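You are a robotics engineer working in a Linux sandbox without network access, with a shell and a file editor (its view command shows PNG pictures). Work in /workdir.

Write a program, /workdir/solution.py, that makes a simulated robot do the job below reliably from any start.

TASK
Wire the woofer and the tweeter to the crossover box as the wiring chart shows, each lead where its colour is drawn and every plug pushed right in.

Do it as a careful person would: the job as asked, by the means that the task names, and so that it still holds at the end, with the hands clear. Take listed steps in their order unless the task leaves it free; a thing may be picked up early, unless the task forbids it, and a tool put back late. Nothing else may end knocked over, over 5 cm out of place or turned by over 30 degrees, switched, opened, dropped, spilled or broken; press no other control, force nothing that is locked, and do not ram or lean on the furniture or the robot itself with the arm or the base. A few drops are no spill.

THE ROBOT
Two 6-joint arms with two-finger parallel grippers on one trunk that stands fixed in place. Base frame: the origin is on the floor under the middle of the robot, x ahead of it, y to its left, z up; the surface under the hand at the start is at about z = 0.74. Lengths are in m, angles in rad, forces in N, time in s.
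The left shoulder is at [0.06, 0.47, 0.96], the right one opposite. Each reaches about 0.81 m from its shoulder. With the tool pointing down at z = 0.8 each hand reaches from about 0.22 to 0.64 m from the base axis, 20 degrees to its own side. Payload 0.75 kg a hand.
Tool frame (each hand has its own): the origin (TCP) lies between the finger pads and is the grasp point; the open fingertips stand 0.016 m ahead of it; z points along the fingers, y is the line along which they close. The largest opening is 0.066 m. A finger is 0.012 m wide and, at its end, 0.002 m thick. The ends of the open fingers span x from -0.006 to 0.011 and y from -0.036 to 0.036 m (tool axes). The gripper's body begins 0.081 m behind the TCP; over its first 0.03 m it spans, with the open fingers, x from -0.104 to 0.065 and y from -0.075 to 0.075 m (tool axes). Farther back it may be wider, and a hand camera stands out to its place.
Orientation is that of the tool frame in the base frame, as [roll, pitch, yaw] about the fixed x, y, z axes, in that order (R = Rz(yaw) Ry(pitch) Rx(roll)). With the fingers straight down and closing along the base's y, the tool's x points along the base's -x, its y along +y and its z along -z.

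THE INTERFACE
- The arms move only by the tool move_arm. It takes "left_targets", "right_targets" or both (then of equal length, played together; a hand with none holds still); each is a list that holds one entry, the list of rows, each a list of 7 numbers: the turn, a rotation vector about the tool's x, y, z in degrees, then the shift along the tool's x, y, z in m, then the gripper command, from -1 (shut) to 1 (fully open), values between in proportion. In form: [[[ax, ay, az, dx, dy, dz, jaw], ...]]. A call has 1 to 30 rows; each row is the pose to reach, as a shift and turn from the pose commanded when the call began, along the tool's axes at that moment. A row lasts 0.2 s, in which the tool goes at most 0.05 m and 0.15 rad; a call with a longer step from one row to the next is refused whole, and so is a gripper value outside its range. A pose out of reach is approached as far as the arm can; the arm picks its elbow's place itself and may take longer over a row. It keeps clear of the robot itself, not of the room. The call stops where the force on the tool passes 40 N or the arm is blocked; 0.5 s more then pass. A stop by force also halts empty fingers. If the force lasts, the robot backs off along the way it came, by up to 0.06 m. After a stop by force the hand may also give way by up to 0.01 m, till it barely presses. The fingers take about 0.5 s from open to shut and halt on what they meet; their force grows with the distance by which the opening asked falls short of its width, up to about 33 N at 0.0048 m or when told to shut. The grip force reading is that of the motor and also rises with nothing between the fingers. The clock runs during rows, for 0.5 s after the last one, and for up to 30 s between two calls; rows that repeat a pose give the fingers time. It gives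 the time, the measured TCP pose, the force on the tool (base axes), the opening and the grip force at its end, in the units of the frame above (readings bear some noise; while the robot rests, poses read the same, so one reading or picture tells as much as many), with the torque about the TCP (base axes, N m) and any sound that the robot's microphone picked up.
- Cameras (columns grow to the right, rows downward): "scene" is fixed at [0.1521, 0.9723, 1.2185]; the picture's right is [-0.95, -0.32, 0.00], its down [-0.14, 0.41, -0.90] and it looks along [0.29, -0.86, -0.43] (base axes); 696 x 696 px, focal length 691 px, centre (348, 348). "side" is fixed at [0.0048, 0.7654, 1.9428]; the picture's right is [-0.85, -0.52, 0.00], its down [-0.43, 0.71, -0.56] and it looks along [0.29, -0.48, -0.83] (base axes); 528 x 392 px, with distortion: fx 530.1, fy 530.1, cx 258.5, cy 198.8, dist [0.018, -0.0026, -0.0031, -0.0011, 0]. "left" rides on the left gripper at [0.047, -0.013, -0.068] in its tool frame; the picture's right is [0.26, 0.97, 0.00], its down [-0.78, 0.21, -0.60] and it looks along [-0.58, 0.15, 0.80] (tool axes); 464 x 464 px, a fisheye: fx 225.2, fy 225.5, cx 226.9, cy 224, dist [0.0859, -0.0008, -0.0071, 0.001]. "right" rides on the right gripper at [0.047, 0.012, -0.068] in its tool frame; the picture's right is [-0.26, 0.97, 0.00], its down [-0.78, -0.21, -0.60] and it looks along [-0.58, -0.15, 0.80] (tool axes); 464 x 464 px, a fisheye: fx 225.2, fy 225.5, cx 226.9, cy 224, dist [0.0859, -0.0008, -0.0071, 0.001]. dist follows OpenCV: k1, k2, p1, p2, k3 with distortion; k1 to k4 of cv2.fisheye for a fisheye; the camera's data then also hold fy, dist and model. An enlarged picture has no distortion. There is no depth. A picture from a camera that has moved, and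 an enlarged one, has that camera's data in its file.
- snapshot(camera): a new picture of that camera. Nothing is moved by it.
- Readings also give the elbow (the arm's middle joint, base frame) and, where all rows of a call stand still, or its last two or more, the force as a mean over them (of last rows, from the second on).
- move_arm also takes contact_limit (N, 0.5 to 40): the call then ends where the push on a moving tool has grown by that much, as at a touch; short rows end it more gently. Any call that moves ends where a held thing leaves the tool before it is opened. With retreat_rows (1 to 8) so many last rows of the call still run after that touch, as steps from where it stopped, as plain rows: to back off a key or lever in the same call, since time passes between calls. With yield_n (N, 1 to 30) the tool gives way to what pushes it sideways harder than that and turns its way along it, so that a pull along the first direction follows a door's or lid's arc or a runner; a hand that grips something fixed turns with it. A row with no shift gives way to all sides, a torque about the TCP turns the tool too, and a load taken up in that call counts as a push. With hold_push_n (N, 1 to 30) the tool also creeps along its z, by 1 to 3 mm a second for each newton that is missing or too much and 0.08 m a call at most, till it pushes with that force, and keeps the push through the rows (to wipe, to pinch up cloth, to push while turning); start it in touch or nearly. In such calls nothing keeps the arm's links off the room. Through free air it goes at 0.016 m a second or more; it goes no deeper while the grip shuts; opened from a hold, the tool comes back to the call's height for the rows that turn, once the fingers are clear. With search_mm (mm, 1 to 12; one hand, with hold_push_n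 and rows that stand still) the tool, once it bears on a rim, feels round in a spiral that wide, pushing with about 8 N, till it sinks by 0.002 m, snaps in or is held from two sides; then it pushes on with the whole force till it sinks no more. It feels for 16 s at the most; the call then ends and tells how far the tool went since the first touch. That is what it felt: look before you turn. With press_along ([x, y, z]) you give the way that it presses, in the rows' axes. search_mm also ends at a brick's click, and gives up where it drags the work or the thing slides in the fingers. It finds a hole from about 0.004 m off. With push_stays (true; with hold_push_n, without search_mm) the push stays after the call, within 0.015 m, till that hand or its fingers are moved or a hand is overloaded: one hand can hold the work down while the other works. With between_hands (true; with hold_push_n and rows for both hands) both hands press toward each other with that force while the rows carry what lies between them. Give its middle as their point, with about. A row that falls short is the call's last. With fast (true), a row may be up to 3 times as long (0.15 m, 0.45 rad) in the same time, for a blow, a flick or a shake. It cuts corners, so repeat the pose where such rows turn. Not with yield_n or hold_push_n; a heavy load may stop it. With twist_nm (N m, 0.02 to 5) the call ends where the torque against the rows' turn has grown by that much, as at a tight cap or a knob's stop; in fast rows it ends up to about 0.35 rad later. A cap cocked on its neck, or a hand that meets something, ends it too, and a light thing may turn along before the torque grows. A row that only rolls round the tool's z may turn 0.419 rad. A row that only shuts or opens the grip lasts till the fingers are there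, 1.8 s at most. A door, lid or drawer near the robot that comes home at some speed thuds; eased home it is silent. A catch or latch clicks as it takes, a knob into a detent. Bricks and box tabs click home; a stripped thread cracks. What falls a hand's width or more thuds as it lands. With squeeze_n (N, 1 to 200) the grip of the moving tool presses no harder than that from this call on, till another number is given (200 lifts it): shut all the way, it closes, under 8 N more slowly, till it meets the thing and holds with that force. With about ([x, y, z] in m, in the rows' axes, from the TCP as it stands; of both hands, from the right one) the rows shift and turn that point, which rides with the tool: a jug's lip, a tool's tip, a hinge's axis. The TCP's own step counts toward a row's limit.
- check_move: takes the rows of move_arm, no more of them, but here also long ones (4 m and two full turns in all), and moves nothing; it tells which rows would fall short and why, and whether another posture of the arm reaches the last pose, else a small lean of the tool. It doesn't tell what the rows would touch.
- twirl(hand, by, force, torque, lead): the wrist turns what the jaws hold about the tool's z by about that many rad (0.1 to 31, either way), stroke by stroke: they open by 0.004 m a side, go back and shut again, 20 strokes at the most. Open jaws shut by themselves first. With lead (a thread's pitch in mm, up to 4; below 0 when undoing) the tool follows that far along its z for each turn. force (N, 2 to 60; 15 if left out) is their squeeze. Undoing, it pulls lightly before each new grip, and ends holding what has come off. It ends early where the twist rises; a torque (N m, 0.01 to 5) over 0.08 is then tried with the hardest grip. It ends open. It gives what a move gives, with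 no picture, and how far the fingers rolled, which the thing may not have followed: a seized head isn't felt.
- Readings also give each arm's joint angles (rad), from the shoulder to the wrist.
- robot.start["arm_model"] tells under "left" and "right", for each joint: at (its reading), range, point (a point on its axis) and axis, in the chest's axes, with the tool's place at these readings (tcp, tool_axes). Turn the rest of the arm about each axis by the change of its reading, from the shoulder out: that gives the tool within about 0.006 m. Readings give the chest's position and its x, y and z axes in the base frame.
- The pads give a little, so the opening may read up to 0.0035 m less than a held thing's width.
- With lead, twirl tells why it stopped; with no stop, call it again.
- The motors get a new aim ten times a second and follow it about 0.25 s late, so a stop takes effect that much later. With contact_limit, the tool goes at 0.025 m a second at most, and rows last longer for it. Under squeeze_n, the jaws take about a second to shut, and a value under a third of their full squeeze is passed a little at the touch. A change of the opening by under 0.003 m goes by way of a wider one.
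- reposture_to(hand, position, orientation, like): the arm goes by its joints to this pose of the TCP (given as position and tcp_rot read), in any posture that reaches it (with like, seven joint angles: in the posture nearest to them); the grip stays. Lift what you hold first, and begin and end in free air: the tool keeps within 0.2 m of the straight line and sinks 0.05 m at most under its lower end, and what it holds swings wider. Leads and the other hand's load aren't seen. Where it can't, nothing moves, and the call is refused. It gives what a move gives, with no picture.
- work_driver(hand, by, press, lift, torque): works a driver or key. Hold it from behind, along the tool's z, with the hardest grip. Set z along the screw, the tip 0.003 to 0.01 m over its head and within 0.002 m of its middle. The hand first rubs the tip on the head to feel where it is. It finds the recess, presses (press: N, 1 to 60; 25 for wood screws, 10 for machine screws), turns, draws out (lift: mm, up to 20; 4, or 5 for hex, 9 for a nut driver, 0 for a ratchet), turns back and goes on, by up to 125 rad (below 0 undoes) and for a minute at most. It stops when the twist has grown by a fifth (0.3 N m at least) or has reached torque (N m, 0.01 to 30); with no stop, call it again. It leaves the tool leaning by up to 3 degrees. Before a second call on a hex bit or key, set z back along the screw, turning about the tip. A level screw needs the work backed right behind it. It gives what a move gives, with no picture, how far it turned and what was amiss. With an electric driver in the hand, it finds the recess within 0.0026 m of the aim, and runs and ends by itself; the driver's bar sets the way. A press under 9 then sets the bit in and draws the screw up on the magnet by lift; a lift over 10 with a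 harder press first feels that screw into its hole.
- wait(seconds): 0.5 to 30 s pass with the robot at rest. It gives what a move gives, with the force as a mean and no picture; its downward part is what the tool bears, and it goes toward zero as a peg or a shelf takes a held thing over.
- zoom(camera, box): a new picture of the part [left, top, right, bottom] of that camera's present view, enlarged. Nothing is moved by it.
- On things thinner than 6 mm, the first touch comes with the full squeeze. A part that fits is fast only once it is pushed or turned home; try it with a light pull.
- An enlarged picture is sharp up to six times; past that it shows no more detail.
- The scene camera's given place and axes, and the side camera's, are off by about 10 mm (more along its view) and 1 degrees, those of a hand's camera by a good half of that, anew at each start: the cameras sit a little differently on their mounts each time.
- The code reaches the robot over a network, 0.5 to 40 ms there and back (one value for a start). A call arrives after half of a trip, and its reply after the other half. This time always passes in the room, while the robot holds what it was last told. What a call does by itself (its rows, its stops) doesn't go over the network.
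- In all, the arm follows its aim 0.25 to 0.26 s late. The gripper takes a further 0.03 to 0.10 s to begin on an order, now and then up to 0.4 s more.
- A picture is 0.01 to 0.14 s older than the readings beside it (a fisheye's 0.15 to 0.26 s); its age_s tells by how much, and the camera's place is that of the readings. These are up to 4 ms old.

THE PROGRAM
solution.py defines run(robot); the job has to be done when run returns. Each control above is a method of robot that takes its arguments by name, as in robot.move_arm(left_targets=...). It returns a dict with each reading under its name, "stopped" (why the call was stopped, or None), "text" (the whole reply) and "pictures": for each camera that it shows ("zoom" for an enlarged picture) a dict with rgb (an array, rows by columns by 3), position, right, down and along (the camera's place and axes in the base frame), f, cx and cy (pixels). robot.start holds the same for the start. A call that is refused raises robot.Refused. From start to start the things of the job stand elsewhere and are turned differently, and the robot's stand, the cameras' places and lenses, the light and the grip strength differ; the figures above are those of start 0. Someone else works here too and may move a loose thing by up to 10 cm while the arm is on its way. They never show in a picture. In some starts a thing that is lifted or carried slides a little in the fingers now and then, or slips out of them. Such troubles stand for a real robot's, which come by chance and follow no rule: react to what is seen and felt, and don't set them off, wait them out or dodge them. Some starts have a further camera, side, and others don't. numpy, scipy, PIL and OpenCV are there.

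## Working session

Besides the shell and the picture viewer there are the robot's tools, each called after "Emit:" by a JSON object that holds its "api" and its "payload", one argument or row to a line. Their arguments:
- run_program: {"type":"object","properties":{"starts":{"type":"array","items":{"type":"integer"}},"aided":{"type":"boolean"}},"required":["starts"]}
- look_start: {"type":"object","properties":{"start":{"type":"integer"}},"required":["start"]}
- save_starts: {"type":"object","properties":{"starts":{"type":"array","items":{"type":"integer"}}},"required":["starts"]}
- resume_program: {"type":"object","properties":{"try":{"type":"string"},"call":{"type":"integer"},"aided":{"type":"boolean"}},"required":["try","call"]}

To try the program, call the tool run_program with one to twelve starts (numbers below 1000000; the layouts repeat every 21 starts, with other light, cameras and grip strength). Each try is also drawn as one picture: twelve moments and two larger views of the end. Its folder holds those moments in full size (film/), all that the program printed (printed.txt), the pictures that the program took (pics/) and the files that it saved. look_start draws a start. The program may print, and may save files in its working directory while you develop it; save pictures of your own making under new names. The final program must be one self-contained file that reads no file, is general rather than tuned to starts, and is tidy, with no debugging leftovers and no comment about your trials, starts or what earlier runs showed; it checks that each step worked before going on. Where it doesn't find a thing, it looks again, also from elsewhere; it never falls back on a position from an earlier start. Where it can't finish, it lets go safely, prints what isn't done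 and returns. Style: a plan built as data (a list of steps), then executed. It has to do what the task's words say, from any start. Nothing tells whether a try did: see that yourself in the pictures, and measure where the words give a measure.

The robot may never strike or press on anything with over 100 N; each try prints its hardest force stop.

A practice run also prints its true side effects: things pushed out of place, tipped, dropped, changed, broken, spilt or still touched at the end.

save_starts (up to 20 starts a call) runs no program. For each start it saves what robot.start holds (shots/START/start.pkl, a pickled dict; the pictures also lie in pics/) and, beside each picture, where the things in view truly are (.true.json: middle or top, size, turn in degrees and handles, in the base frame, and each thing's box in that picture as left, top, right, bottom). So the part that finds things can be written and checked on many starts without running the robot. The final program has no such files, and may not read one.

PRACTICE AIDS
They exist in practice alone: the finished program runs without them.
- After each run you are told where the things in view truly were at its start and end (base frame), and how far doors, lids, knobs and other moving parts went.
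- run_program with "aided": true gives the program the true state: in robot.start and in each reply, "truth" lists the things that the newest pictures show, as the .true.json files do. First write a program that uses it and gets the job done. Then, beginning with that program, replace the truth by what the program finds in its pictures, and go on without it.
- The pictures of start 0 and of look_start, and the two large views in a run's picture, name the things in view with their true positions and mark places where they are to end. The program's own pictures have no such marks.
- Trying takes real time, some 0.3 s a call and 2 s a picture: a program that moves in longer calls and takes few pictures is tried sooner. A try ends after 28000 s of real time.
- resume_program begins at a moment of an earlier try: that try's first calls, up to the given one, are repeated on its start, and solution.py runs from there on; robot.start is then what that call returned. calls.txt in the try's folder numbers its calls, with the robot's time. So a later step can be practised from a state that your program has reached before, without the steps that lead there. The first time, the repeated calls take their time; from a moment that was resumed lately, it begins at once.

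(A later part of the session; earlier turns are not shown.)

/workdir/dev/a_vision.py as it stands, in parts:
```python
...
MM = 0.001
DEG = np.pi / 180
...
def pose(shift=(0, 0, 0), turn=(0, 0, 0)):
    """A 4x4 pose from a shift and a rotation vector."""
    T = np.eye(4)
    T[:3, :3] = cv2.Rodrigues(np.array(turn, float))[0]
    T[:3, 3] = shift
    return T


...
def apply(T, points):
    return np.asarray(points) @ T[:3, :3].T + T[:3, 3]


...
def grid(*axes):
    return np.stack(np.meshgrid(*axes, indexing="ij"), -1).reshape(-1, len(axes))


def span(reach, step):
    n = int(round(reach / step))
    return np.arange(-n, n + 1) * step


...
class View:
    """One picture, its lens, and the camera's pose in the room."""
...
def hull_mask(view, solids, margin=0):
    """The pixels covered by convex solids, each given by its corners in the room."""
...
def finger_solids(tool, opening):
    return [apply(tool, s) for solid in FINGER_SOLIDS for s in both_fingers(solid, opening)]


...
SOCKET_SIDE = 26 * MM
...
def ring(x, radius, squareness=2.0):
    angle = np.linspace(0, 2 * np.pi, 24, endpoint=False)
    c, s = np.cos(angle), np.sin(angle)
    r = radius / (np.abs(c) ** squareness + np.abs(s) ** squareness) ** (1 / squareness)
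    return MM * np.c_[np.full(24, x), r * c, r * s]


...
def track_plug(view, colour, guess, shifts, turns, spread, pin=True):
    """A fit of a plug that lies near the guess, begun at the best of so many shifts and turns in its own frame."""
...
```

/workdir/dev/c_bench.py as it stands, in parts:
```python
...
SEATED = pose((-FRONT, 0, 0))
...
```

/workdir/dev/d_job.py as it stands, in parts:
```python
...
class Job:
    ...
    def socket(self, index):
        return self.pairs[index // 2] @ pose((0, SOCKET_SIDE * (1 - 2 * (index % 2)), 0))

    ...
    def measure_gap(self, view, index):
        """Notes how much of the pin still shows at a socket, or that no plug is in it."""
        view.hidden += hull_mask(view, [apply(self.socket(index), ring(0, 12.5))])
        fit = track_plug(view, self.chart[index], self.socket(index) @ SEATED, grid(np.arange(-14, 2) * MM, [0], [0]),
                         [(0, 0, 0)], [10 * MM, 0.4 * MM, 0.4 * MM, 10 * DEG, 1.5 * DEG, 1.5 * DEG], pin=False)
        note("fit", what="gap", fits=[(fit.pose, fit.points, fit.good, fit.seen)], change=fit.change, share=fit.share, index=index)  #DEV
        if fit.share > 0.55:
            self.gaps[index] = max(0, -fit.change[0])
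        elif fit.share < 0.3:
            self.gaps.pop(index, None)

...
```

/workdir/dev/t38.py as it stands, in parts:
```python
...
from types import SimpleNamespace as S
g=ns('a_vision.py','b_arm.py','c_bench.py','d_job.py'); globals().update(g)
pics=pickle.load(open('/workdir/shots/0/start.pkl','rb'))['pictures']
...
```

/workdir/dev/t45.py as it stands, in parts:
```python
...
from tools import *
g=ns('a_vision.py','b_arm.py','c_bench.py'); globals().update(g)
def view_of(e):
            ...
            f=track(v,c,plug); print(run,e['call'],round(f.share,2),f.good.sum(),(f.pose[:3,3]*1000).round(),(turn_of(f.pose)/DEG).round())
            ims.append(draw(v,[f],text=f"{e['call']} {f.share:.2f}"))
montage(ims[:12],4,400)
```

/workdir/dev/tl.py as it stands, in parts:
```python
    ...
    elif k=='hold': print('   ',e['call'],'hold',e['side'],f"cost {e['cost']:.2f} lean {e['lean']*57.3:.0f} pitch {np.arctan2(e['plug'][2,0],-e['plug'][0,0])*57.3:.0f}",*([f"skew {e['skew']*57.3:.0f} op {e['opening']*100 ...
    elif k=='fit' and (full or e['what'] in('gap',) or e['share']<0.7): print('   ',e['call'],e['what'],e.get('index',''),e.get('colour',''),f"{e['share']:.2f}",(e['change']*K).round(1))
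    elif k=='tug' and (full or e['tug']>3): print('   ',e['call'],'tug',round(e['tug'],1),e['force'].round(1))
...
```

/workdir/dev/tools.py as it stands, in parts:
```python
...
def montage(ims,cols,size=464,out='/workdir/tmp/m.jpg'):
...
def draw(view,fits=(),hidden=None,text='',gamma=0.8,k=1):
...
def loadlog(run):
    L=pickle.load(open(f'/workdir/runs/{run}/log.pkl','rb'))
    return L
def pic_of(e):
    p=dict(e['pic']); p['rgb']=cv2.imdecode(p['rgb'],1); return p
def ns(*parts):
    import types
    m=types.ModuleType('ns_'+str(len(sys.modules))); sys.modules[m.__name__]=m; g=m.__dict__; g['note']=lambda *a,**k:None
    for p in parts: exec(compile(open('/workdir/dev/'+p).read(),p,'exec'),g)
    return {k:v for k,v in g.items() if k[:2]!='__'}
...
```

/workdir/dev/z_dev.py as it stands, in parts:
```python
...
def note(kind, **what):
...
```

Emit:
{"api": "run_program", "payload": {
  "starts": [141,139,201,204,208,212],
  "aided": true
}}

```text
start 141: the program ran to its end; ended at 913 s after 618 calls; force stops 0; side effects: none; picture: runs/028_start141/film.png
truly, at the start (base frame, m): red test lead middle [0.314, 0.176, 0.743]; red plug middle [0.406, 0.245, 0.746], turned -74.0 degrees; red plug middle [0.429, 0.168, 0.746], turned -74.0 degrees; black test lead middle [0.292, -0.039, 0.744]; black plug middle [0.38, 0.038, 0.746], turned -68.0 degrees; black plug middle [0.405, -0.039, 0.746], turned -70.0 degrees; yellow test lead middle [0.328, -0.123, 0.743]; yellow plug middle [0.443, -0.11, 0.746], turned -104.0 degrees; yellow plug middle [0.423, -0.188, 0.746], turned -104.0 degrees; blue test lead middle [0.332, -0.408, 0.743]; blue plug middle [0.427, -0.343, 0.746], turned -76.0 degrees; blue plug middle [0.446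, -0.421, 0.746], turned -76.0 degrees; crossover box middle [0.588, -0.054, 0.782], turned -87.0 degrees; woofer test box middle [0.58, 0.182, 0.784], turned -90.0 degrees; tweeter test box middle [0.582, -0.321, 0.784], turned -95.0 degrees
truly, at the end (base frame, m): red test lead middle [0.397, 0.119, 0.76]; red plug middle [0.494, 0.208, 0.78], turned -90.0 degrees; red plug middle [0.498, 0.032, 0.78], turned -87.0 degrees; black test lead middle [0.398, 0.065, 0.76]; black plug middle [0.493, 0.156, 0.78], turned -90.0 degrees; black plug middle [0.501, -0.02, 0.78], turned -87.0 degrees; yellow test lead middle [0.423, -0.209, 0.767]; yellow plug middle [0.504, -0.096, 0.78], turned -86.0 degrees; yellow plug middle [0.493, -0.334, 0.78], turned -97.0 degrees; blue test lead middle [0.4, -0.205, 0.76]; blue plug middle [0.507, -0.148, 0.78], turned -87.0 degrees; blue plug middle [0.5, -0.282, 0.78], turned -97.0 degrees; new diaphragm middle [0.385, 0.555, 0.748], turned -98.0 degrees; thumb nut middle [0.36, -0.635, 0.747], turned -90.0 degrees; grey coil middle [0.44, -0.625, 0.749], turned -65.0 degrees; reject tray middle [0.525, 0.535, 0.752], turned -90.0 degrees
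drop 2 [-90. 134.  43.] call 63
the red plug in LOW +: the held thing left the tool
drop 1 [ 3. -1. 75.] call 135
the black plug in woofer -: the held thing left the tool
slide 3 [-5. -0.  1.] [ 3.3 -0.6] -1 call 265
drop 4 [-63.  -1.  80.] call 299
the yellow plug in HIGH +: the held thing left the tool
slide 5 [-48. -35.  77.] [-1.5  0.2] 6 call 365
slide 7 [-95. 121.  74.] [0.1 1.1] -5 call 406
the blue plug in tweeter +: the blue plug is not where it lay
the blue plug in tweeter +: the blue plug is not where it lay
the blue plug in tweeter +: the blue plug is not where it lay
the blue plug in tweeter +: the blue plug is not where it lay
the blue plug in tweeter +: the blue plug is not where it lay
the blue plug in tweeter +: the blue plug is not where it lay
the blue plug in tweeter +: the blue plug is not where it lay
All eight plugs are right in.

start 139: the program ran to its end; ended at 1089 s after 726 calls; force stops 0; side effects: none; picture: runs/028_start139/film.png
truly, at the start (base frame, m): red test lead middle [0.283, 0.229, 0.743]; red plug middle [0.377, 0.295, 0.746], turned -75.0 degrees; red plug middle [0.397, 0.218, 0.746], turned -75.0 degrees; black test lead middle [0.324, 0.026, 0.744]; black plug middle [0.397, 0.115, 0.746], turned -58.0 degrees; black plug middle [0.431, 0.056, 0.746], turned -55.0 degrees; yellow test lead middle [0.341, -0.081, 0.744]; yellow plug middle [0.435, -0.023, 0.746], turned -82.0 degrees; yellow plug middle [0.458, -0.098, 0.746], turned -78.0 degrees; blue test lead middle [0.255, -0.135, 0.742]; blue plug middle [0.357, -0.08, 0.746], turned -78.0 degrees; blue plug middle [0.367, -0.158, 0.746], turned -82.0 degrees; woofer test box middle [0.59, 0.289, 0.784], turned -83.0 degrees; tweeter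 test box middle [0.575, -0.218, 0.784], turned -90.0 degrees; crossover box middle [0.588, 0.024, 0.782], turned -87.0 degrees
truly, at the end (base frame, m): red test lead middle [0.461, 0.145, 0.782]; red plug middle [0.501, 0.302, 0.78], turned -79.0 degrees; red plug middle [0.497, 0.108, 0.78], turned -84.0 degrees; black test lead middle [0.457, 0.112, 0.782]; black plug middle [0.507, 0.251, 0.78], turned -82.0 degrees; black plug middle [0.501, 0.057, 0.78], turned -87.0 degrees; yellow test lead middle [0.457, -0.082, 0.78]; yellow plug middle [0.505, -0.018, 0.78], turned -89.0 degrees; yellow plug middle [0.489, -0.242, 0.78], turned -93.0 degrees; blue test lead middle [0.397, -0.124, 0.759]; blue plug middle [0.509, -0.071, 0.78], turned -87.0 degrees; blue plug middle [0.489, -0.191, 0.78], turned -90.0 degrees; thumb nut middle [0.36, -0.535, 0.747], turned -90.0 degrees; grey coil middle [0.44, -0.525, 0.749], turned -65.0 degrees; thumb nut middle [0.39, -0.61, 0.747], turned -90.0 degrees; thumb nut middle [0.46, -0.61, 0.747], turned -90.0 degrees
slide 1 [-35.  -1.  76.] [-3.2  1.1] 0 call 62
drop 2 [-125.  102.   20.] call 102
the red plug in LOW +: the held thing left the tool
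slide 3 [-134.   81.   41.] [ 1.7 -0.2] -7 call 167
drop 0 [-5.  0. -0.] call 242
the red plug in woofer +: the held thing left the tool
slide 6 [-113.   22.   73.] [-3.6 -1. ] -4 call 304
the yellow plug in HIGH +: the yellow plug is not where it lay
drop 4 [-172.   61.   83.] call 392
the yellow plug in HIGH +: the held thing left the tool
the yellow plug in tweeter -: a lead pulls at the yellow plug
the yellow plug in tweeter -: a lead pulls at the yellow plug
the red plug in woofer +: no hand can take the red plug as it lies
the red plug in woofer +: no hand can take the red plug as it lies
the red plug in woofer +: no hand can take the red plug as it lies
the red plug in woofer +: no hand can take the red plug as it lies
the red plug in woofer +: no hand can take the red plug as it lies
the red plug in woofer +: no hand can take the red plug as it lies
the red plug in woofer +: no hand can take the red plug as it lies
the red plug in woofer +: no hand can take the red plug as it lies
Not done: the plugs for woofer +

start 201: the program ran to its end; ended at 730 s after 517 calls; force stops 0; side effects: none; picture: runs/028_start201/film.png
truly, at the start (base frame, m): red test lead middle [0.257, 0.286, 0.743]; red plug middle [0.371, 0.278, 0.746], turned -114.0 degrees; red plug middle [0.338, 0.205, 0.746], turned -114.0 degrees; black test lead middle [0.246, 0.054, 0.744]; black plug middle [0.343, 0.114, 0.746], turned -78.0 degrees; black plug middle [0.359, 0.037, 0.746], turned -79.0 degrees; yellow test lead middle [0.256, -0.032, 0.744]; yellow plug middle [0.367, -0.051, 0.746], turned -117.0 degrees; yellow plug middle [0.332, -0.12, 0.746], turned -121.0 degrees; blue test lead middle [0.287, -0.18, 0.743]; blue plug middle [0.401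, -0.194, 0.746], turned -117.0 degrees; blue plug middle [0.364, -0.265, 0.746], turned -117.0 degrees; woofer test box middle [0.523, 0.225, 0.784], turned -93.0 degrees; tweeter test box middle [0.547, -0.264, 0.784], turned -90.0 degrees; crossover box middle [0.534, -0.027, 0.782], turned -93.0 degrees
truly, at the end (base frame, m): red test lead middle [0.347, 0.161, 0.76]; red plug middle [0.438, 0.255, 0.78], turned -92.0 degrees; red plug middle [0.453, 0.067, 0.78], turned -93.0 degrees; black test lead middle [0.379, 0.065, 0.773]; black plug middle [0.436, 0.203, 0.78], turned -91.0 degrees; black plug middle [0.45, 0.015, 0.78], turned -93.0 degrees; yellow test lead middle [0.376, -0.147, 0.783]; yellow plug middle [0.446, -0.06, 0.78], turned -94.0 degrees; yellow plug middle [0.461, -0.29, 0.78], turned -91.0 degrees; blue test lead middle [0.35, -0.181, 0.756]; blue plug middle [0.443, -0.112, 0.78], turned -94.0 degrees; blue plug middle [0.461, -0.238, 0.78], turned -90.0 degrees; thumb nut middle [0.31, -0.585, 0.747], turned -90.0 degrees; grey coil middle [0.39, -0.575, 0.749], turned -65.0 degrees; new diaphragm middle [0.335, 0.605, 0.748], turned -98.0 degrees; cream coil middle [0.485, -0.555, 0.753], turned -105.0 degrees
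drop 1 [-97. -74.  77.] call 62
the black plug in woofer -: the held thing left the tool
slide 2 [-35.  -1.  74.] [0.6 0.4] -8 call 131
drop 3 [ 0.  1. 74.] call 173
the black plug in LOW -: the held thing left the tool
slide 0 [-34.  -1.  75.] [0.7 0.6] -2 call 239
slide 7 [ 2. -0. 74.] [-1.1 -0.7] -3 call 373
the blue plug in HIGH -: the fingers do not get round the blue plug
drop 5 [-2. -0.  1.] call 458
the blue plug in HIGH -: the held thing left the tool
All eight plugs are right in.

start 204: the program ran to its end; ended at 814 s after 573 calls; force stops 0; side effects: none; picture: runs/028_start204/film.png
truly, at the start (base frame, m): red test lead middle [0.314, 0.176, 0.743]; red plug middle [0.406, 0.245, 0.746], turned -74.0 degrees; red plug middle [0.429, 0.168, 0.746], turned -74.0 degrees; black test lead middle [0.292, -0.039, 0.744]; black plug middle [0.38, 0.038, 0.746], turned -68.0 degrees; black plug middle [0.405, -0.039, 0.746], turned -70.0 degrees; yellow test lead middle [0.328, -0.123, 0.743]; yellow plug middle [0.443, -0.11, 0.746], turned -104.0 degrees; yellow plug middle [0.423, -0.188, 0.746], turned -104.0 degrees; blue test lead middle [0.332, -0.408, 0.743]; blue plug middle [0.427, -0.343, 0.746], turned -76.0 degrees; blue plug middle [0.446, -0.421, 0.746], turned -76.0 degrees; woofer test box middle [0.58, 0.182, 0.784], turned -90.0 degrees; crossover box middle [0.588, -0.054, 0.782], turned -87.0 degrees; tweeter test box middle [0.582, -0.321, 0.784], turned -95.0 degrees
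truly, at the end (base frame, m): red test lead middle [0.397, 0.118, 0.759]; red plug middle [0.494, 0.208, 0.78], turned -90.0 degrees; red plug middle [0.498, 0.032, 0.78], turned -87.0 degrees; black test lead middle [0.398, 0.066, 0.76]; black plug middle [0.494, 0.156, 0.78], turned -90.0 degrees; black plug middle [0.5, -0.02, 0.78], turned -87.0 degrees; yellow test lead middle [0.437, -0.219, 0.802]; yellow plug middle [0.504, -0.096, 0.78], turned -87.0 degrees; yellow plug middle [0.491, -0.328, 0.78], turned -99.0 degrees; blue test lead middle [0.398, -0.206, 0.773]; blue plug middle [0.507, -0.148, 0.78], turned -87.0 degrees; blue plug middle [0.5, -0.277, 0.78], turned -99.0 degrees; new diaphragm middle [0.385, 0.555, 0.748], turned -98.0 degrees; thumb nut middle [0.36, -0.635, 0.747], turned -90.0 degrees; grey coil middle [0.44, -0.625, 0.749], turned -65.0 degrees; reject tray middle [0.525, 0.535, 0.752], turned -90.0 degrees
drop 2 [-19.  -2.   1.] call 71
the red plug in LOW +: the held thing left the tool
slide 0 [-151.  -70.   71.] [-2.7  0.1] 4 call 213
slide 3 [-58.  22.  74.] [2.5 0.6] -1 call 268
drop 4 [-5.  0.  1.] call 346
the yellow plug in HIGH +: the held thing left the tool
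drop 7 [-111.  151.   39.] call 452
the yellow plug in tweeter -: the held thing left the tool
slide 6 [-34.   1.  76.] [-1.6  0.2] 7 call 524
All eight plugs are right in.

start 208: the program ran to its end; ended at 651 s after 469 calls; force stops 0; side effects: none; picture: runs/028_start208/film.png
truly, at the start (base frame, m): red test lead middle [0.284, 0.233, 0.743]; red plug middle [0.38, 0.296, 0.746], turned -77.0 degrees; red plug middle [0.397, 0.218, 0.746], turned -77.0 degrees; black test lead middle [0.337, 0.061, 0.743]; black plug middle [0.412, 0.148, 0.746], turned -61.0 degrees; black plug middle [0.45, 0.077, 0.746], turned -61.0 degrees; yellow test lead middle [0.323, -0.089, 0.743]; yellow plug middle [0.427, -0.041, 0.746], turned -86.0 degrees; yellow plug middle [0.433, -0.121, 0.746], turned -86.0 degrees; blue test lead middle [0.309, -0.231, 0.743]; blue plug middle [0.421, -0.257, 0.746], turned -124.0 degrees; blue plug middle [0.377, -0.324, 0.746], turned -124.0 degrees; tweeter test box middle [0.584, -0.265, 0.784], turned -103.0 degrees; crossover box middle [0.576, -0.013, 0.782], turned -89.0 degrees
truly, at the end (base frame, m): red test lead middle [0.393, 0.159, 0.762]; red plug middle [0.501, 0.244, 0.78], turned -87.0 degrees; red plug middle [0.488, 0.076, 0.78], turned -89.0 degrees; black test lead middle [0.396, 0.108, 0.759]; black plug middle [0.503, 0.192, 0.78], turned -87.0 degrees; black plug middle [0.49, 0.024, 0.78], turned -89.0 degrees; yellow test lead middle [0.398, -0.155, 0.758]; yellow plug middle [0.491, -0.052, 0.78], turned -89.0 degrees; yellow plug middle [0.495, -0.271, 0.78], turned -103.0 degrees; blue test lead middle [0.395, -0.156, 0.759]; blue plug middle [0.492, -0.104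, 0.78], turned -89.0 degrees; blue plug middle [0.507, -0.221, 0.78], turned -103.0 degrees; thumb nut middle [0.36, -0.585, 0.747], turned -90.0 degrees; new diaphragm middle [0.385, 0.605, 0.748], turned -98.0 degrees; grey coil middle [0.44, -0.575, 0.749], turned -65.0 degrees; thumb nut middle [0.39, -0.66, 0.747], turned -90.0 degrees
drop 3 [-68.  48.  73.] call 61
the black plug in LOW -: the held thing left the tool
drop 0 [-62.  21.  74.] call 169
the red plug in woofer +: the held thing left the tool
slide 1 [-6.  0.  0.] [ 3.8 -0.1] -3 call 240
slide 5 [ -80. -110.   74.] [0.5 0.7] -3 call 314
drop 7 [-2.  0.  1.] call 367
the yellow plug in tweeter -: the held thing left the tool
slide 6 [ 2.  1. 75.] [-1.6  1.5] 3 call 433
All eight plugs are right in.

start 212: the program ran to its end; ended at 840 s after 542 calls; force stops 0; side effects: none; picture: runs/028_start212/film.png
truly, at the start (base frame, m): red test lead middle [0.401, 0.452, 0.743]; red plug middle [0.506, 0.498, 0.746], turned -87.0 degrees; red plug middle [0.511, 0.418, 0.746], turned -87.0 degrees; black test lead middle [0.336, 0.23, 0.743]; black plug middle [0.451, 0.234, 0.746], turned -109.0 degrees; black plug middle [0.425, 0.158, 0.746], turned -109.0 degrees; yellow test lead middle [0.355, 0.094, 0.743]; yellow plug middle [0.47, 0.098, 0.746], turned -109.0 degrees; yellow plug middle [0.444, 0.022, 0.746], turned -109.0 degrees; blue test lead middle [0.379, -0.035, 0.743]; blue plug middle [0.49, -0.061, 0.746], turned -124.0 degrees; blue plug middle [0.446, -0.128, 0.746], turned -124.0 degrees; woofer test box middle [0.637, 0.381, 0.784], turned -93.0 degrees; crossover box middle [0.65, 0.135, 0.782], turned -90.0 degrees
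truly, at the end (base frame, m): red test lead middle [0.46, 0.317, 0.761]; red plug middle [0.552, 0.411, 0.78], turned -93.0 degrees; red plug middle [0.564, 0.225, 0.78], turned -90.0 degrees; black test lead middle [0.459, 0.267, 0.759]; black plug middle [0.55, 0.359, 0.78], turned -93.0 degrees; black plug middle [0.564, 0.173, 0.78], turned -90.0 degrees; yellow test lead middle [0.469, -0.02, 0.763]; yellow plug middle [0.564, 0.097, 0.78], turned -90.0 degrees; yellow plug middle [0.557, -0.141, 0.78], turned -94.0 degrees; blue test lead middle [0.459, -0.018, 0.758]; blue plug middle [0.564, 0.045, 0.78], turned -90.0 degrees; blue plug middle [0.56, -0.089, 0.78], turned -94.0 degrees; thumb nut middle [0.41, -0.435, 0.747], turned -90.0 degrees; thumb nut middle [0.44, -0.51, 0.747], turned -90.0 degrees; grey coil middle [0.49, -0.425, 0.749], turned -65.0 degrees; thumb nut middle [0.51, -0.51, 0.747], turned -90.0 degrees
slide 1 [-9. -1. -0.] [ 3.8 -0.4] -7 call 70
slide 2 [-80. 190.  74.] [-1.8 -0.2] 4 call 120
drop 3 [-68. -10.  73.] call 210
the black plug in LOW -: the held thing left the tool
drop 7 [-21.   1.   1.] call 282
the yellow plug in tweeter -: the held thing left the tool
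drop 5 [-86. -78.  74.] call 358
the blue plug in HIGH -: the held thing left the tool
slide 6 [-35.   0.  78.] [ 2.4 -0.3] -6 call 428
All eight plugs are right in.
```

```bash
cd /workdir/dev; python3 tl.py 028_start139 215 300 | cut -c1-200 | head -30; echo ...; python3 tl.py 028_start139 440 726 | cut -c1-200 | head -70; sed -n 236,250p ../runs/028_start139/calls.txt | cut -c1-200
```

```text
    217 hold left cost 0.09 lean -0 pitch 16 skew 0 op 25 at [431. 191.] 34
    244 TROUBLE the red plug in woofer +: the held thing left the tool
247 t=369 the red plug in woofer +
    251 hold left cost 0.16 lean -0 pitch 16 skew -12 op 25 at [475. 297.] 35
    269-283 run->[-2.5 -0.2 -0.2] push n=11 end [18.   0.  -0.2] F [-15.   1.   4.] minFx -15 owed 7.0
    288 gap 0  0.97 [-0.2 -0.   0.  -0.8  0.1  0.1]
288 t=418 the blue plug in tweeter +
    291 hold right cost 0.09 lean 0 pitch 16 skew 0 op 25 at [ 364. -158.] 8
t 1089.0
...
    443 gap 4  0.94 [-0.1  0.1  0.  11.2 -0.  -0.7]
443 t=669 the yellow plug in tweeter -
    446 hold right cost 0.12 lean 0 pitch 16 skew 0 op 25 at [422. -74.] -57
    459 tug 3.1 [ 5.   9.2 -0.7]
    465 tug 6.1 [ 4.9 11.7 -2.4]
    466 tug 10.8 [ 6.2 15.8 -3.2]
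    471 TROUBLE the yellow plug in tweeter -: a lead pulls at the yellow plug
473 t=711 the yellow plug in tweeter -
    475 hold right cost 0.09 lean 0 pitch 16 skew 0 op 25 at [ 420. -197.] -35
    492 tug 3.9 [ 5.   8.6 -2.2]
    493 tug 10.6 [ 6.5 15.9 -3.6]
    498 TROUBLE the yellow plug in tweeter -: a lead pulls at the yellow plug
500 t=744 the yellow plug in tweeter -
    502 hold right cost 0.09 lean 0 pitch 16 skew 0 op 25 at [ 408. -205.] -29
    519 tug 3.0 [ 4.2  7.7 -2.4]
    520 tug 8.3 [ 5.7 13.5 -3. ]
    525-532 run->[-1.5 -0.1 -0. ] push n=4 end [ 1.   1.3 -1.2] F [ 1.  6. -0.] minFx -5 owed 7.6
    539-553 run->[-2.3 -0.3  0.9] push n=11 end [18.3  1.1  0.8] F [-14.  -0.   2.] minFx -14 owed 6.9
    558 gap 7  0.85 [ 0.1  1.2 -0.1  2.1 -0.2 -3. ]
558 t=808 the blue plug in HIGH -
    562 hold right cost 0.15 lean 10 pitch 16 skew 0 op 25 at [329.  54.] 93
    587-602 run->[-2.9  0.9 -0.3] push n=12 end [19.1 -0.  -0.5] F [-14.  -3.   2.] minFx -14 owed 8.0
    607 gap 5  1.00 [ 0.   0.3  0.  12.9  0.  -0.4]
607 t=868 a look at tweeter
    609 gap 6  1.00 [-0.4 -0.1  0.2  0.9  0.1  0.3]
    609 gap 7  0.86 [ 0.3  1.  -0.2  8.9 -0.9 -2.5]
609 t=870 a look at HIGH
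    611 gap 4  0.82 [-0.   1.   0.1 -1.6  0.3 -2.1]
    611 gap 5  0.92 [-0.   0.3 -0.1 15.6 -0.1 -0.4]
611 t=874 a look at LOW
    614 gap 2  0.80 [ 0.  -0.8 -0.2 -1.1 -0.5  1.7]
    614 gap 3  0.84 [ 0.1  0.2  0.  -5.8 -0.2 -0. ]
614 t=883 a look at woofer
    616 gap 0  0.82 [-0.9 -1.1 -0.4 -8.5 -1.2  3. ]
    616 gap 1  0.93 [-0.3 -0.4  0.   2.8  0.2  0.4]
616 t=886 the black plug in woofer -
616 t=886 the red plug in LOW +
616 t=886 the black plug in LOW -
616 t=886 the red plug in woofer +
    618 gap 0  0.26 [ 5.  -0.2 -0.   0.7 -0.1  1.9]
    644 hold left cost 8.18 lean 0 pitch 37 skew 24 op 25 at [484.  59.] -94
    644 TROUBLE the red plug in woofer +: no hand can take the red plug as it lies
646 t=945 the red plug in woofer +
    652 hold left cost 17.07 lean 0 pitch 26 skew 24 op 25 at [484.  55.] -99
    652 TROUBLE the red plug in woofer +: no hand can take the red plug as it lies
654 t=958 the red plug in woofer +
    660 hold left cost 11.44 lean 0 pitch 16 skew 0 op 17 at [482.  53.] -95
    660 TROUBLE the red plug in woofer +: no hand can take the red plug as it lies
662 t=969 the red plug in woofer +
    668 hold left cost 19.60 lean 0 pitch 26 skew 24 op 25 at [486.  53.] -99
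    668 TROUBLE the red plug in woofer +: no hand can take the red plug as it lies
670 t=981 the blue plug in tweeter +
670 t=981 the yellow plug in HIGH +
670 t=981 the yellow plug in tweeter -
670 t=981 the blue plug in HIGH -
670 t=981 a look at tweeter
    673 gap 6  1.00 [-0.3 -0.   0.   2.1 -0.   0.2]
    673 gap 7  0.85 [ 0.5  0.9 -0.2  9.1 -1.  -2.7]
673 t=989 a look at HIGH
    675 gap 4  0.97 [-0.   1.1  0.1 -1.4  0.3 -2.1]
    675 gap 5  0.90 [-0.   0.3 -0.1 14.9 -0.2 -0.5]
675 t=992 a look at LOW
    678 gap 2  0.73 [  1.1  -0.7  -0.2 -15.2  -0.8   1.4]
    678 gap 3  0.86 [ 0.1  0.3 -0.   8.7 -0.1  0.1]
678 t=1002 a look at woofer
    680 gap 0  0.76 [-1.1 -1.1 -0.3  1.8 -0.7  3.1]
    680 gap 1  0.90 [-0.2 -0.4  0.   2.   0.2  0.3]
680 t=1006 the black plug in woofer -
680 t=1006 the red plug in LOW +
680 t=1006 the black plug in LOW -
236 354.6 s move_arm
237 354.6 s zoom
238 357.1 s move_arm
239 357.1 s zoom
240 358.5 s move_arm
241 359.7 s move_arm
242 360.8 s move_arm
243 362.5 s move_arm
244 363.9 s move_arm
245 365.2 s move_arm
246 366.9 s move_arm
247 368.6 s move_arm
248 371.7 s move_arm
249 371.7 s snapshot
250 376.0 s move_arm
```

View /workdir/runs/028_start139/film.png

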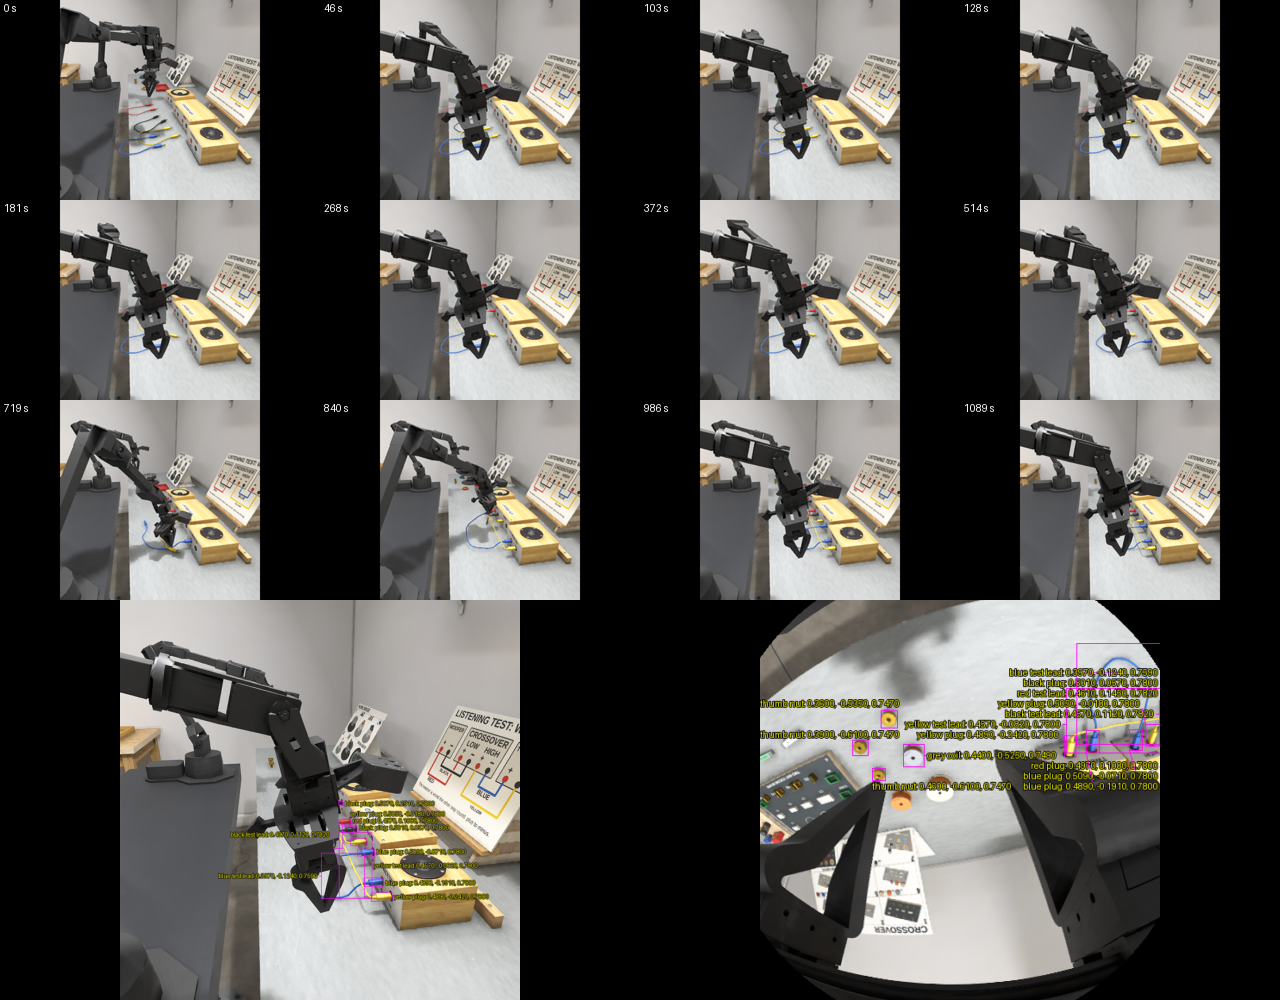

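```bash
cd /workdir/dev; python3 tl.py 028_start139 680 726 | cut -c1-200 | grep -v "t=" | head; python3 show.py 028_start139 288,616,618,680,614,643 3 520
```

```text
    680 gap 0  0.76 [-1.1 -1.1 -0.3  1.8 -0.7  3.1]
    680 gap 1  0.90 [-0.2 -0.4  0.   2.   0.2  0.3]
    682 gap 0  0.24 [ 6.1 -0.2 -0.  -2.4 -0.1  1.5]
    688 hold left cost 16.45 lean 0 pitch 26 skew 24 op 25 at [484.  55.] -99
    688 TROUBLE the red plug in woofer +: no hand can take the red plug as it lies
    696 hold left cost 16.96 lean 0 pitch 26 skew 24 op 25 at [485.  55.] -99
    696 TROUBLE the red plug in woofer +: no hand can take the red plug as it lies
    704 hold left cost 17.36 lean 0 pitch 26 skew 24 op 25 at [485.  56.] -99
    704 TROUBLE the red plug in woofer +: no hand can take the red plug as it lies
    712 hold left cost 16.33 lean 0 pitch 26 skew 24 op 25 at [484.  57.] -99
5 pictures
```

View /workdir/tmp/m.jpg

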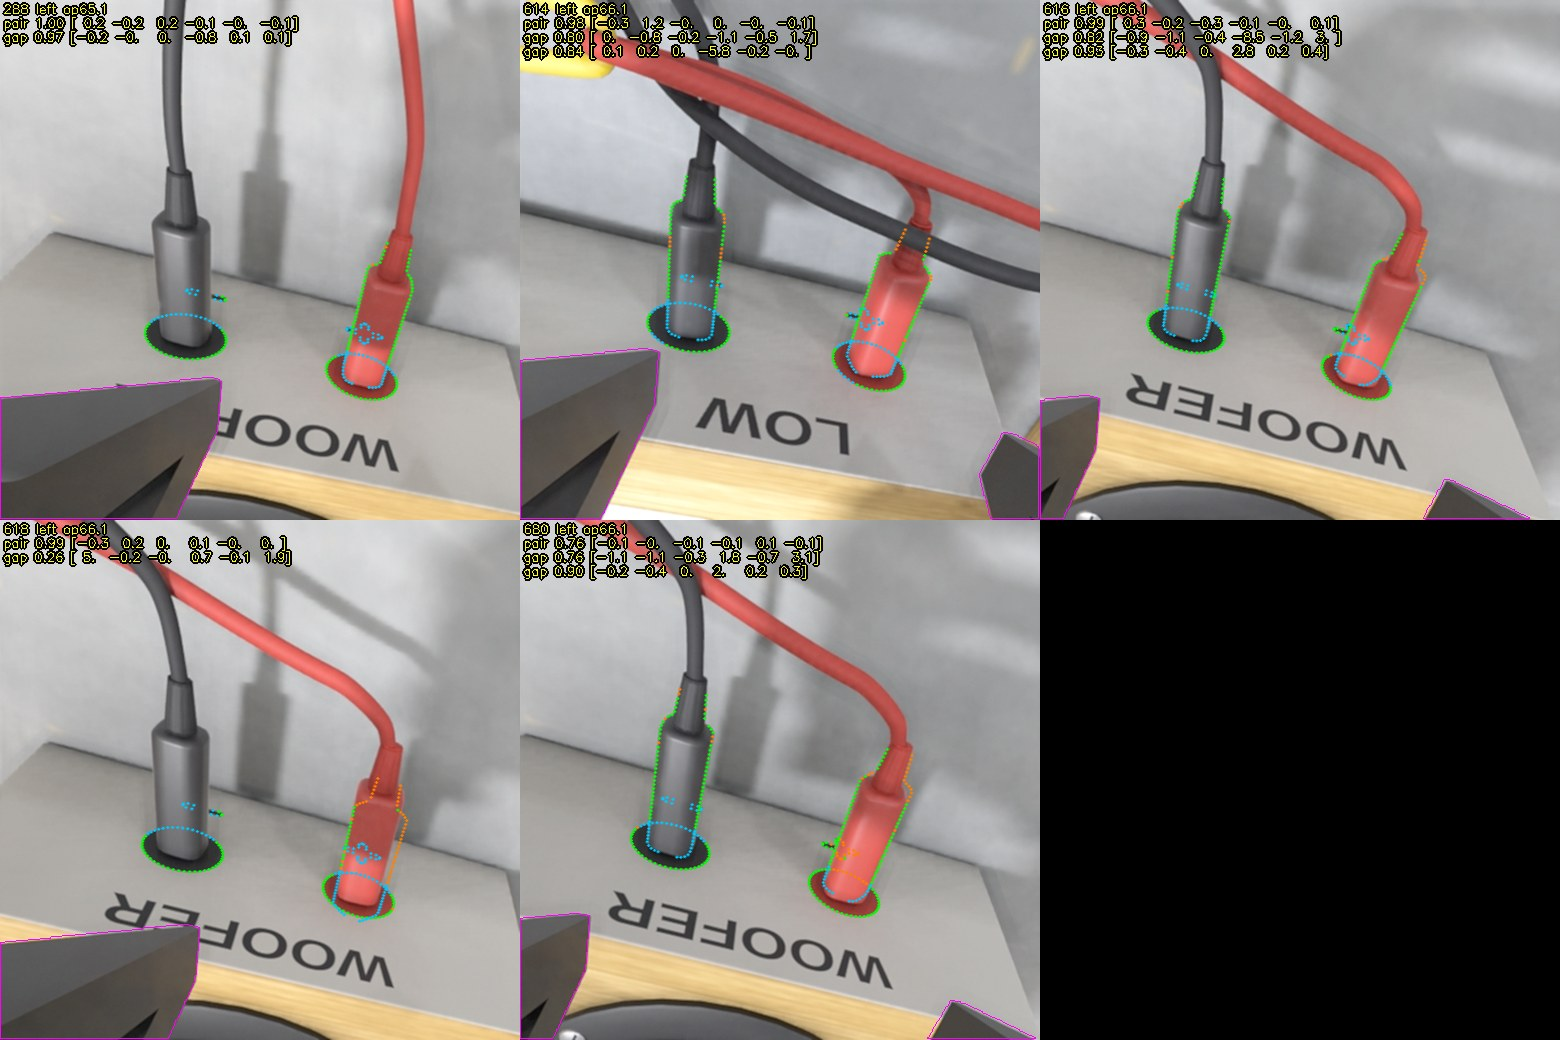

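```bash
cd /workdir/dev; cat > t46.py <<'E'
"""a looser second fit for seated plugs"""
from tools import *
g=ns('a_vision.py','b_arm.py','c_bench.py'); globals().update(g)
chart=('red','black','red','black','yellow','blue','blue','yellow')
def view_of(e):
    v=View(pic_of(e),e['tool']@e['mount']); v.hidden+=hull_mask(v,finger_solids(e['tool'],e['opening']),1); return v
K=np.r_[[1000]*3,[57.3]*3]
ims=[];n=0
for run in sorted(sum((glob.glob('/workdir/runs/'+p+'_*') for p in sys.argv[1:]),[])):
    name=os.path.basename(run); L=loadlog(name)
    for e in L:
        if e['kind']=='look': look=e
        if e['kind']=='fit' and e['what']=='pair': pair=e['pose']
        if e['kind']=='fit' and e['what']=='gap':
            n+=1
            if e['share']<0.83:
                i=e['index']; sock=pair@pose((0,SOCKET_SIDE*(1-2*(i%2)),0)); v=view_of(look)
                v.hidden+=hull_mask(v,[apply(sock,ring(0,12.5))])
                f=track_plug(v,chart[i],sock@SEATED,grid(np.arange(-14,2)*MM,span(3*MM,MM),[0]),grid([0],[0],span(8*DEG,4*DEG)),[10*MM,2*MM,0.4*MM,10*DEG,1.5*DEG,5*DEG],pin=False)
                print(name,e['call'],i,f"{e['share']:.2f}",(e['change']*K).round(1),'->',f"{f.share:.2f}",(f.change*K).round(1))
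                ims.append(draw(v,[f],text=f"{name} {e['call']} {f.share:.2f}"))
print(n)
montage(ims[-15:],5,320)
E
python3 t46.py 026 027 028
```

```text
026_start128 439 1 0.77 [ -0.2  -0.   -0.1 -29.5   0.1  -0.3] -> 0.77 [ -0.3  -0.   -0.  -14.8   0.1  -0.3]
026_start130 218 3 0.80 [-0.1  0.1 -0.   8.7  0.1  0.5] -> 0.32 [-13.    1.9   0.   -3.2   0.   -6.9]
026_start131 430 5 0.82 [ 0.3 -0.1  0.   2.  -0.  -0.4] -> 0.82 [ 0.9 -0.2 -0.  -5.1 -0.   0. ]
026_start131 435 1 0.79 [ -0.3  -0.2   0.  -13.2   0.1  -0. ] -> 0.82 [ -0.3  -0.2  -0.  -13.3   0.1  -0.1]
026_start134 412 5 0.78 [  0.3  -0.   -0.  -10.9   0.1  -0.1] -> 0.75 [ 0.4 -0.2 -0.   1.1  0.3 -0.7]
026_start135 439 5 0.74 [  0.1  -0.1  -0.1 -30.8   0.2  -1. ] -> 0.80 [ 0.8 -0.5  0.   2.4  0.  -1.4]
026_start135 442 3 0.81 [ 0.1  0.2  0.  17.   0.3  0.3] -> 0.81 [0.1 0.2 0.  2.8 0.1 0.4]
026_start135 444 1 0.81 [ 0.3 -0.1 -0.  -0.5  0.1 -0.3] -> 0.83 [  0.2  -0.1  -0.  -14.9   0.1  -0.2]
026_start138 456 1 0.78 [ 0.1 -0.6  0.1 -0.5  0.1  0.7] -> 0.82 [  0.1  -0.6  -0.  -14.9   0.1   0.7]
026_start140 171 3 0.80 [ 0.   0.2  0.  -2.8 -0.   0.8] -> 0.80 [-0.   0.2  0.  -2.9 -0.   0.8]
026_start142 411 3 0.78 [  0.    0.1  -0.1 -16.4  -0.1  -0.4] -> 0.78 [  0.    0.1  -0.  -16.4  -0.   -0.4]
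026_start142 413 1 0.80 [ 0.1 -0.1  0.  -1.9  0.  -0.3] -> 0.78 [-0.1 -0.2  0.  -2.5 -0.  -0.3]
027_start126 122 3 0.63 [-7.1  0.  -0.   4.2 -0.1  0.5] -> 0.53 [-12.5   0.7  -0.   -7.7   0.1  -2. ]
027_start126 489 5 0.80 [ 0.3 -0.1 -0.   0.8  0.2 -0.4] -> 0.83 [ 0.3 -0.1 -0.  -0.3  0.2 -0.6]
027_start127 497 3 0.73 [ 0.3 -0.1  0.1 17.6 -0.  -0.2] -> 0.78 [ 0.   0.   0.1  6.1 -0.  -0.1]
027_start127 499 1 0.81 [ 0.1 -0.1  0.  -0.4  0.1 -0.4] -> 0.81 [ 0.1 -0.1  0.  -0.5  0.1 -0.5]
027_start132 523 1 0.80 [  0.1  -0.1  -0.  -14.4   0.   -0.4] -> 0.81 [ 0.1 -0.1  0.   0.3  0.  -0.4]
027_start136 276 3 0.82 [-0.1  0.   0.  -4.7  0.1  1. ] -> 0.79 [-0.1  0.  -0.   9.6  0.2  0.9]
027_start136 481 7 0.82 [  0.8  -0.3   0.  -10.1  -0.1  -2. ] -> 0.77 [ 0.9 -0.3 -0.  -9.1  0.1 -2.2]
027_start137 480 1 0.77 [  0.2  -0.1  -0.1 -29.8   0.2  -0.4] -> 0.77 [  0.2  -0.1  -0.  -15.4   0.1  -0.5]
027_start139 184 2 0.79 [-2.2  0.2  0.   2.8  0.1 -0.8] -> 0.66 [-4.   0.6  0.  10.   0.1  0.3]
027_start139 203 2 0.80 [-2.6  0.2 -0.  26.5 -0.1 -0.4] -> 0.80 [-2.5  0.2  0.  -3.2  0.1 -0.4]
027_start139 247 2 0.79 [-2.7  0.2  0.1 -1.4  0.2 -0.4] -> 0.81 [-2.7  0.3  0.  -1.4  0.2 -0.3]
027_start139 271 2 0.82 [-2.6  0.2  0.  12.3 -0.  -0.5] -> 0.82 [-2.7  0.2 -0.  12.6 -0.  -0.6]
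027_start139 704 3 0.05 [-0.1 -0.  -0.   0.4  0.  -0.2] -> 0.12 [ 5.5 -3.5 -0.  -3.1 -0.   0.9]
027_start139 747 3 0.79 [ 0.1  0.6 -0.  -7.   0.   0.7] -> 0.78 [ 0.2  0.6 -0.  -7.1  0.1  0.8]
027_start139 755 2 0.72 [-0.1  0.1  0.   9.5  0.2 -0.2] -> 0.72 [-0.   0.1 -0.   9.   0.1 -0.3]
027_start141 697 6 0.00 [ 0.  0. -0.  0.  0.  0.] -> 0.00 [ 0.  0. -0.  0.  0.  0.]
027_start141 699 5 0.82 [ 1.3 -0.1  0.  -8.6 -0.3 -0.5] -> 0.84 [ 0.8 -0.1 -0.  -8.4 -0.2 -0.3]
027_start141 704 1 0.80 [ 0.1 -0.  -0.  -0.2  0.  -0.4] -> 0.82 [ 0.1 -0.  -0.  -0.4  0.  -0.4]
027_start141 875 6 0.00 [ 0.  0. -0.  0.  0.  0.] -> 0.00 [ 0.  0. -0.  0.  0.  0.]
027_start141 882 1 0.83 [ 0.2 -0.1 -0.  -0.4  0.1 -0.3] -> 0.82 [  0.2  -0.1  -0.  -14.5   0.1  -0.4]
027_start141 1053 6 0.00 [ 0. -0. -0.  0.  0.  0.] -> 0.00 [ 0.  0. -0.  0.  0.  0.]
027_start141 1055 5 0.81 [ 0.8 -0.1  0.  -7.8 -0.3 -0.4] -> 0.81 [ 0.9 -0.1 -0.  -8.6 -0.2 -0.5]
027_start141 1060 1 0.80 [ 0.1 -0.1  0.  -1.1 -0.  -0.3] -> 0.82 [ 0.2 -0.1 -0.  -1.1  0.  -0.4]
027_start145 103 3 0.81 [0.3 0.2 0.  6.9 0.  0.2] -> 0.85 [ 0.3  0.2  0.  -7.2  0.1  0.3]
027_start145 502 1 0.83 [ 0.1 -0.1  0.  -0.6  0.1 -0.4] -> 0.83 [ 0.1 -0.1 -0.  -0.6  0.2 -0.4]
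028_start139 213 3 0.80 [ 0.2  0.1 -0.  10.9  0.2  0.9] -> 0.80 [ 0.2  0.1  0.  -2.9  0.1  0.9]
028_start139 611 4 0.82 [-0.   1.   0.1 -1.6  0.3 -2.1] -> 0.98 [-0.   1.1  0.  -0.8  0.1 -2.2]
028_start139 614 2 0.80 [ 0.  -0.8 -0.2 -1.1 -0.5  1.7] -> 0.85 [ -0.1  -0.9   0.1 -14.9   0.1   2.2]
028_start139 616 0 0.82 [-0.9 -1.1 -0.4 -8.5 -1.2  3. ] -> 0.96 [-0.1 -1.3 -0.  -1.6  0.   3.4]
028_start139 618 0 0.26 [ 5.  -0.2 -0.   0.7 -0.1  1.9] -> 0.95 [-0.3 -1.5  0.  -0.5 -0.   3.1]
028_start139 678 2 0.73 [  1.1  -0.7  -0.2 -15.2  -0.8   1.4] -> 0.84 [-0.1 -0.8  0.  -0.1  0.1  1.9]
028_start139 680 0 0.76 [-1.1 -1.1 -0.3  1.8 -0.7  3.1] -> 0.97 [-0.1 -1.3 -0.  -0.6  0.1  3.3]
028_start139 682 0 0.24 [ 6.1 -0.2 -0.  -2.4 -0.1  1.5] -> 0.98 [-0.2 -1.4  0.  -0.  -0.   3.1]
028_start139 722 2 0.71 [-0.3 -0.6 -0.2  7.1 -0.3  1.8] -> 0.83 [ -0.2  -0.8   0.1 -15.    0.1   2.1]
028_start139 724 0 0.78 [ -1.1  -1.1  -0.4 -13.1  -1.1   3.1] -> 0.94 [-0.1 -1.3 -0.  -0.5  0.1  3.5]
028_start141 495 6 0.00 [0. 0. 0. 0. 0. 0.] -> 0.00 [0. 0. 0. 0. 0. 0.]
028_start141 502 1 0.82 [  0.   -0.   -0.  -14.2   0.   -0.3] -> 0.82 [  0.1  -0.   -0.  -14.4   0.   -0.3]
028_start141 611 5 0.83 [ 1.8 -0.1  0.  -6.7 -0.2 -0.5] -> 0.78 [ 0.2  0.   0.   2.6 -0.1 -0.6]
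028_start141 616 1 0.81 [-0.4 -0.2  0.   7.  -0.1 -0.4] -> 0.81 [-0.4 -0.2  0.   6.9 -0.1 -0.4]
028_start204 562 6 0.69 [ 0.2  0.   0.  -0.7  0.  -0.4] -> 0.69 [ 0.2  0.   0.  -1.3  0.2 -0.4]
028_start204 564 6 0.79 [ 0.2  0.2  0.  11.7  0.2  0.1] -> 0.80 [ 0.2  0.2 -0.  26.2  0.1  0. ]
477
```

```bash
cd /workdir/dev; python3 - <<'E'
s=open('d_job.py').read()
old=s[s.index('        fit = track_plug(view, self.chart[index], self.socket(index) @ SEATED'):s.index('        note("fit", what="gap"')]
new='''        seated, depths = self.socket(index) @ SEATED, np.arange(-14, 2) * MM
        fit = track_plug(view, self.chart[index], seated, grid(depths, [0], [0]), [(0, 0, 0)],
                         [10 * MM, 0.4 * MM, 0.4 * MM, 10 * DEG, 1.5 * DEG, 1.5 * DEG], pin=False)
        if fit.share < 0.85:
            askew = track_plug(view, self.chart[index], seated, grid(depths, span(3 * MM, MM), [0]),
                               grid([0], [0], span(8 * DEG, 4 * DEG)),
                               [10 * MM, 2 * MM, 0.4 * MM, 10 * DEG, 1.5 * DEG, 5 * DEG], pin=False)
            fit = askew if askew.share > fit.share + 0.08 else fit
'''
s=s.replace(old,new)
s=s.replace('''"""Notes how much of the pin still shows at a socket, or that no plug is in it."""''','''"""Notes how much of the pin still shows at a socket, or that no plug is in it. Its lead may pull it askew."""''')
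open('d_job.py','w').write(s)
E
python3 tl.py 028_start141 425 618 | cut -c1-170 | grep -v "t=\|gap" | head -50; python3 - <<'E'
import sys; sys.path.insert(0,'/workdir/dev')
from tools import *
L=loadlog('028_start141')
c=[e['call'] for e in L if e['kind']=='fit' and e['what']=='follow' and e['call']>435]
print(c)
os.system('cd /workdir/dev; python3 show.py 028_start141 '+','.join(map(str,c[:12]))+' 4 400')
E
```

```text
    425-429 run-> push n=5 end [17.3 -0.4 -0.6] F [-19.  -1.   5.] minFx -19 owed 8.5
    442 hold right cost 0.09 lean 0 pitch 16 skew 0 op 25 at [ 402. -295.] -52
    446 follow  blue 0.52 [ 1.3 -0.1 -0.4  0.6  0.8  1.1]
    449 follow  blue 0.38 [ -2.2   0.6   4.    2.1 -17.7   1.8]
    449 TROUBLE the blue plug in tweeter +: the blue plug is not where it lay
    457 hold right cost 0.00 lean 0 pitch 3 skew 0 op 25 at [ 403. -296.] -52
    461 follow  blue 0.53 [ 0.6 -0.3  0.1  2.5  0.2  0.6]
    464 follow  blue 0.34 [-1.  -0.6  0.7  1.  -0.9 -0.6]
    464 TROUBLE the blue plug in tweeter +: the blue plug is not where it lay
    472 hold right cost 0.09 lean 0 pitch 16 skew 0 op 25 at [ 402. -295.] -51
    476 follow  blue 0.48 [-0.7 -0.   2.5 -0.6 -8.7  0.8]
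    476 TROUBLE the blue plug in tweeter +: the blue plug is not where it lay
    484 hold right cost 0.00 lean 0 pitch 3 skew 0 op 25 at [ 402. -295.] -52
    488 follow  blue 0.59 [ 1.5 -0.4  0.1  1.5  0.7  0.5]
    491 follow  blue 0.40 [ -0.2  -0.6  -0.1  -0.6 -16.    0.9]
    491 TROUBLE the blue plug in tweeter +: the blue plug is not where it lay
    509 hold right cost 0.09 lean 0 pitch 16 skew 0 op 25 at [ 403. -296.] -52
    513 follow  blue 0.53 [ 0.  -0.6 -0.4  0.4  0.8  1. ]
    516 follow  blue 0.26 [ 5.2  3.7 -0.2  0.8  0.8  2.8]
    516 TROUBLE the blue plug in tweeter +: the blue plug is not where it lay
    524 hold right cost 0.00 lean 0 pitch 3 skew 0 op 25 at [ 403. -295.] -52
    528 follow  blue 0.61 [ 0.8 -0.7  0.2  0.7  0.3  0.6]
    531 follow  blue 0.43 [ -1.6   0.2   3.9   0.5 -12.2   0.8]
    531 TROUBLE the blue plug in tweeter +: the blue plug is not where it lay
    539 hold right cost 0.09 lean 0 pitch 16 skew 0 op 25 at [ 402. -295.] -52
    543 follow  blue 0.48 [-0.5 -0.1  2.2  0.  -8.9  1.3]
    543 TROUBLE the blue plug in tweeter +: the blue plug is not where it lay
    551 hold right cost 0.00 lean 0 pitch 3 skew 0 op 25 at [ 402. -295.] -52
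    558 follow  blue 0.65 [-1.4  0.   2.7  3.   0.5 -0.3]
    560 lay [ 404. -295.  793.] -> [ 446. -265.]
    563 tug 6.4 [-7.3 -9.4 -2.7]
    569 hold right cost 0.09 lean 0 pitch 16 skew 0 op 25 at [ 449. -260.] -22
    588-602 run->[-0.9 -0.1  0.5] push n=11 end [17.7 -0.  -0.4] F [-18.  -3.   5.] minFx -18 owed 8.9
t 913.2
12 pictures
[446, 449, 461, 464, 476, 488, 491, 513, 516, 528, 531, 543, 555, 558, 573, 576]
```

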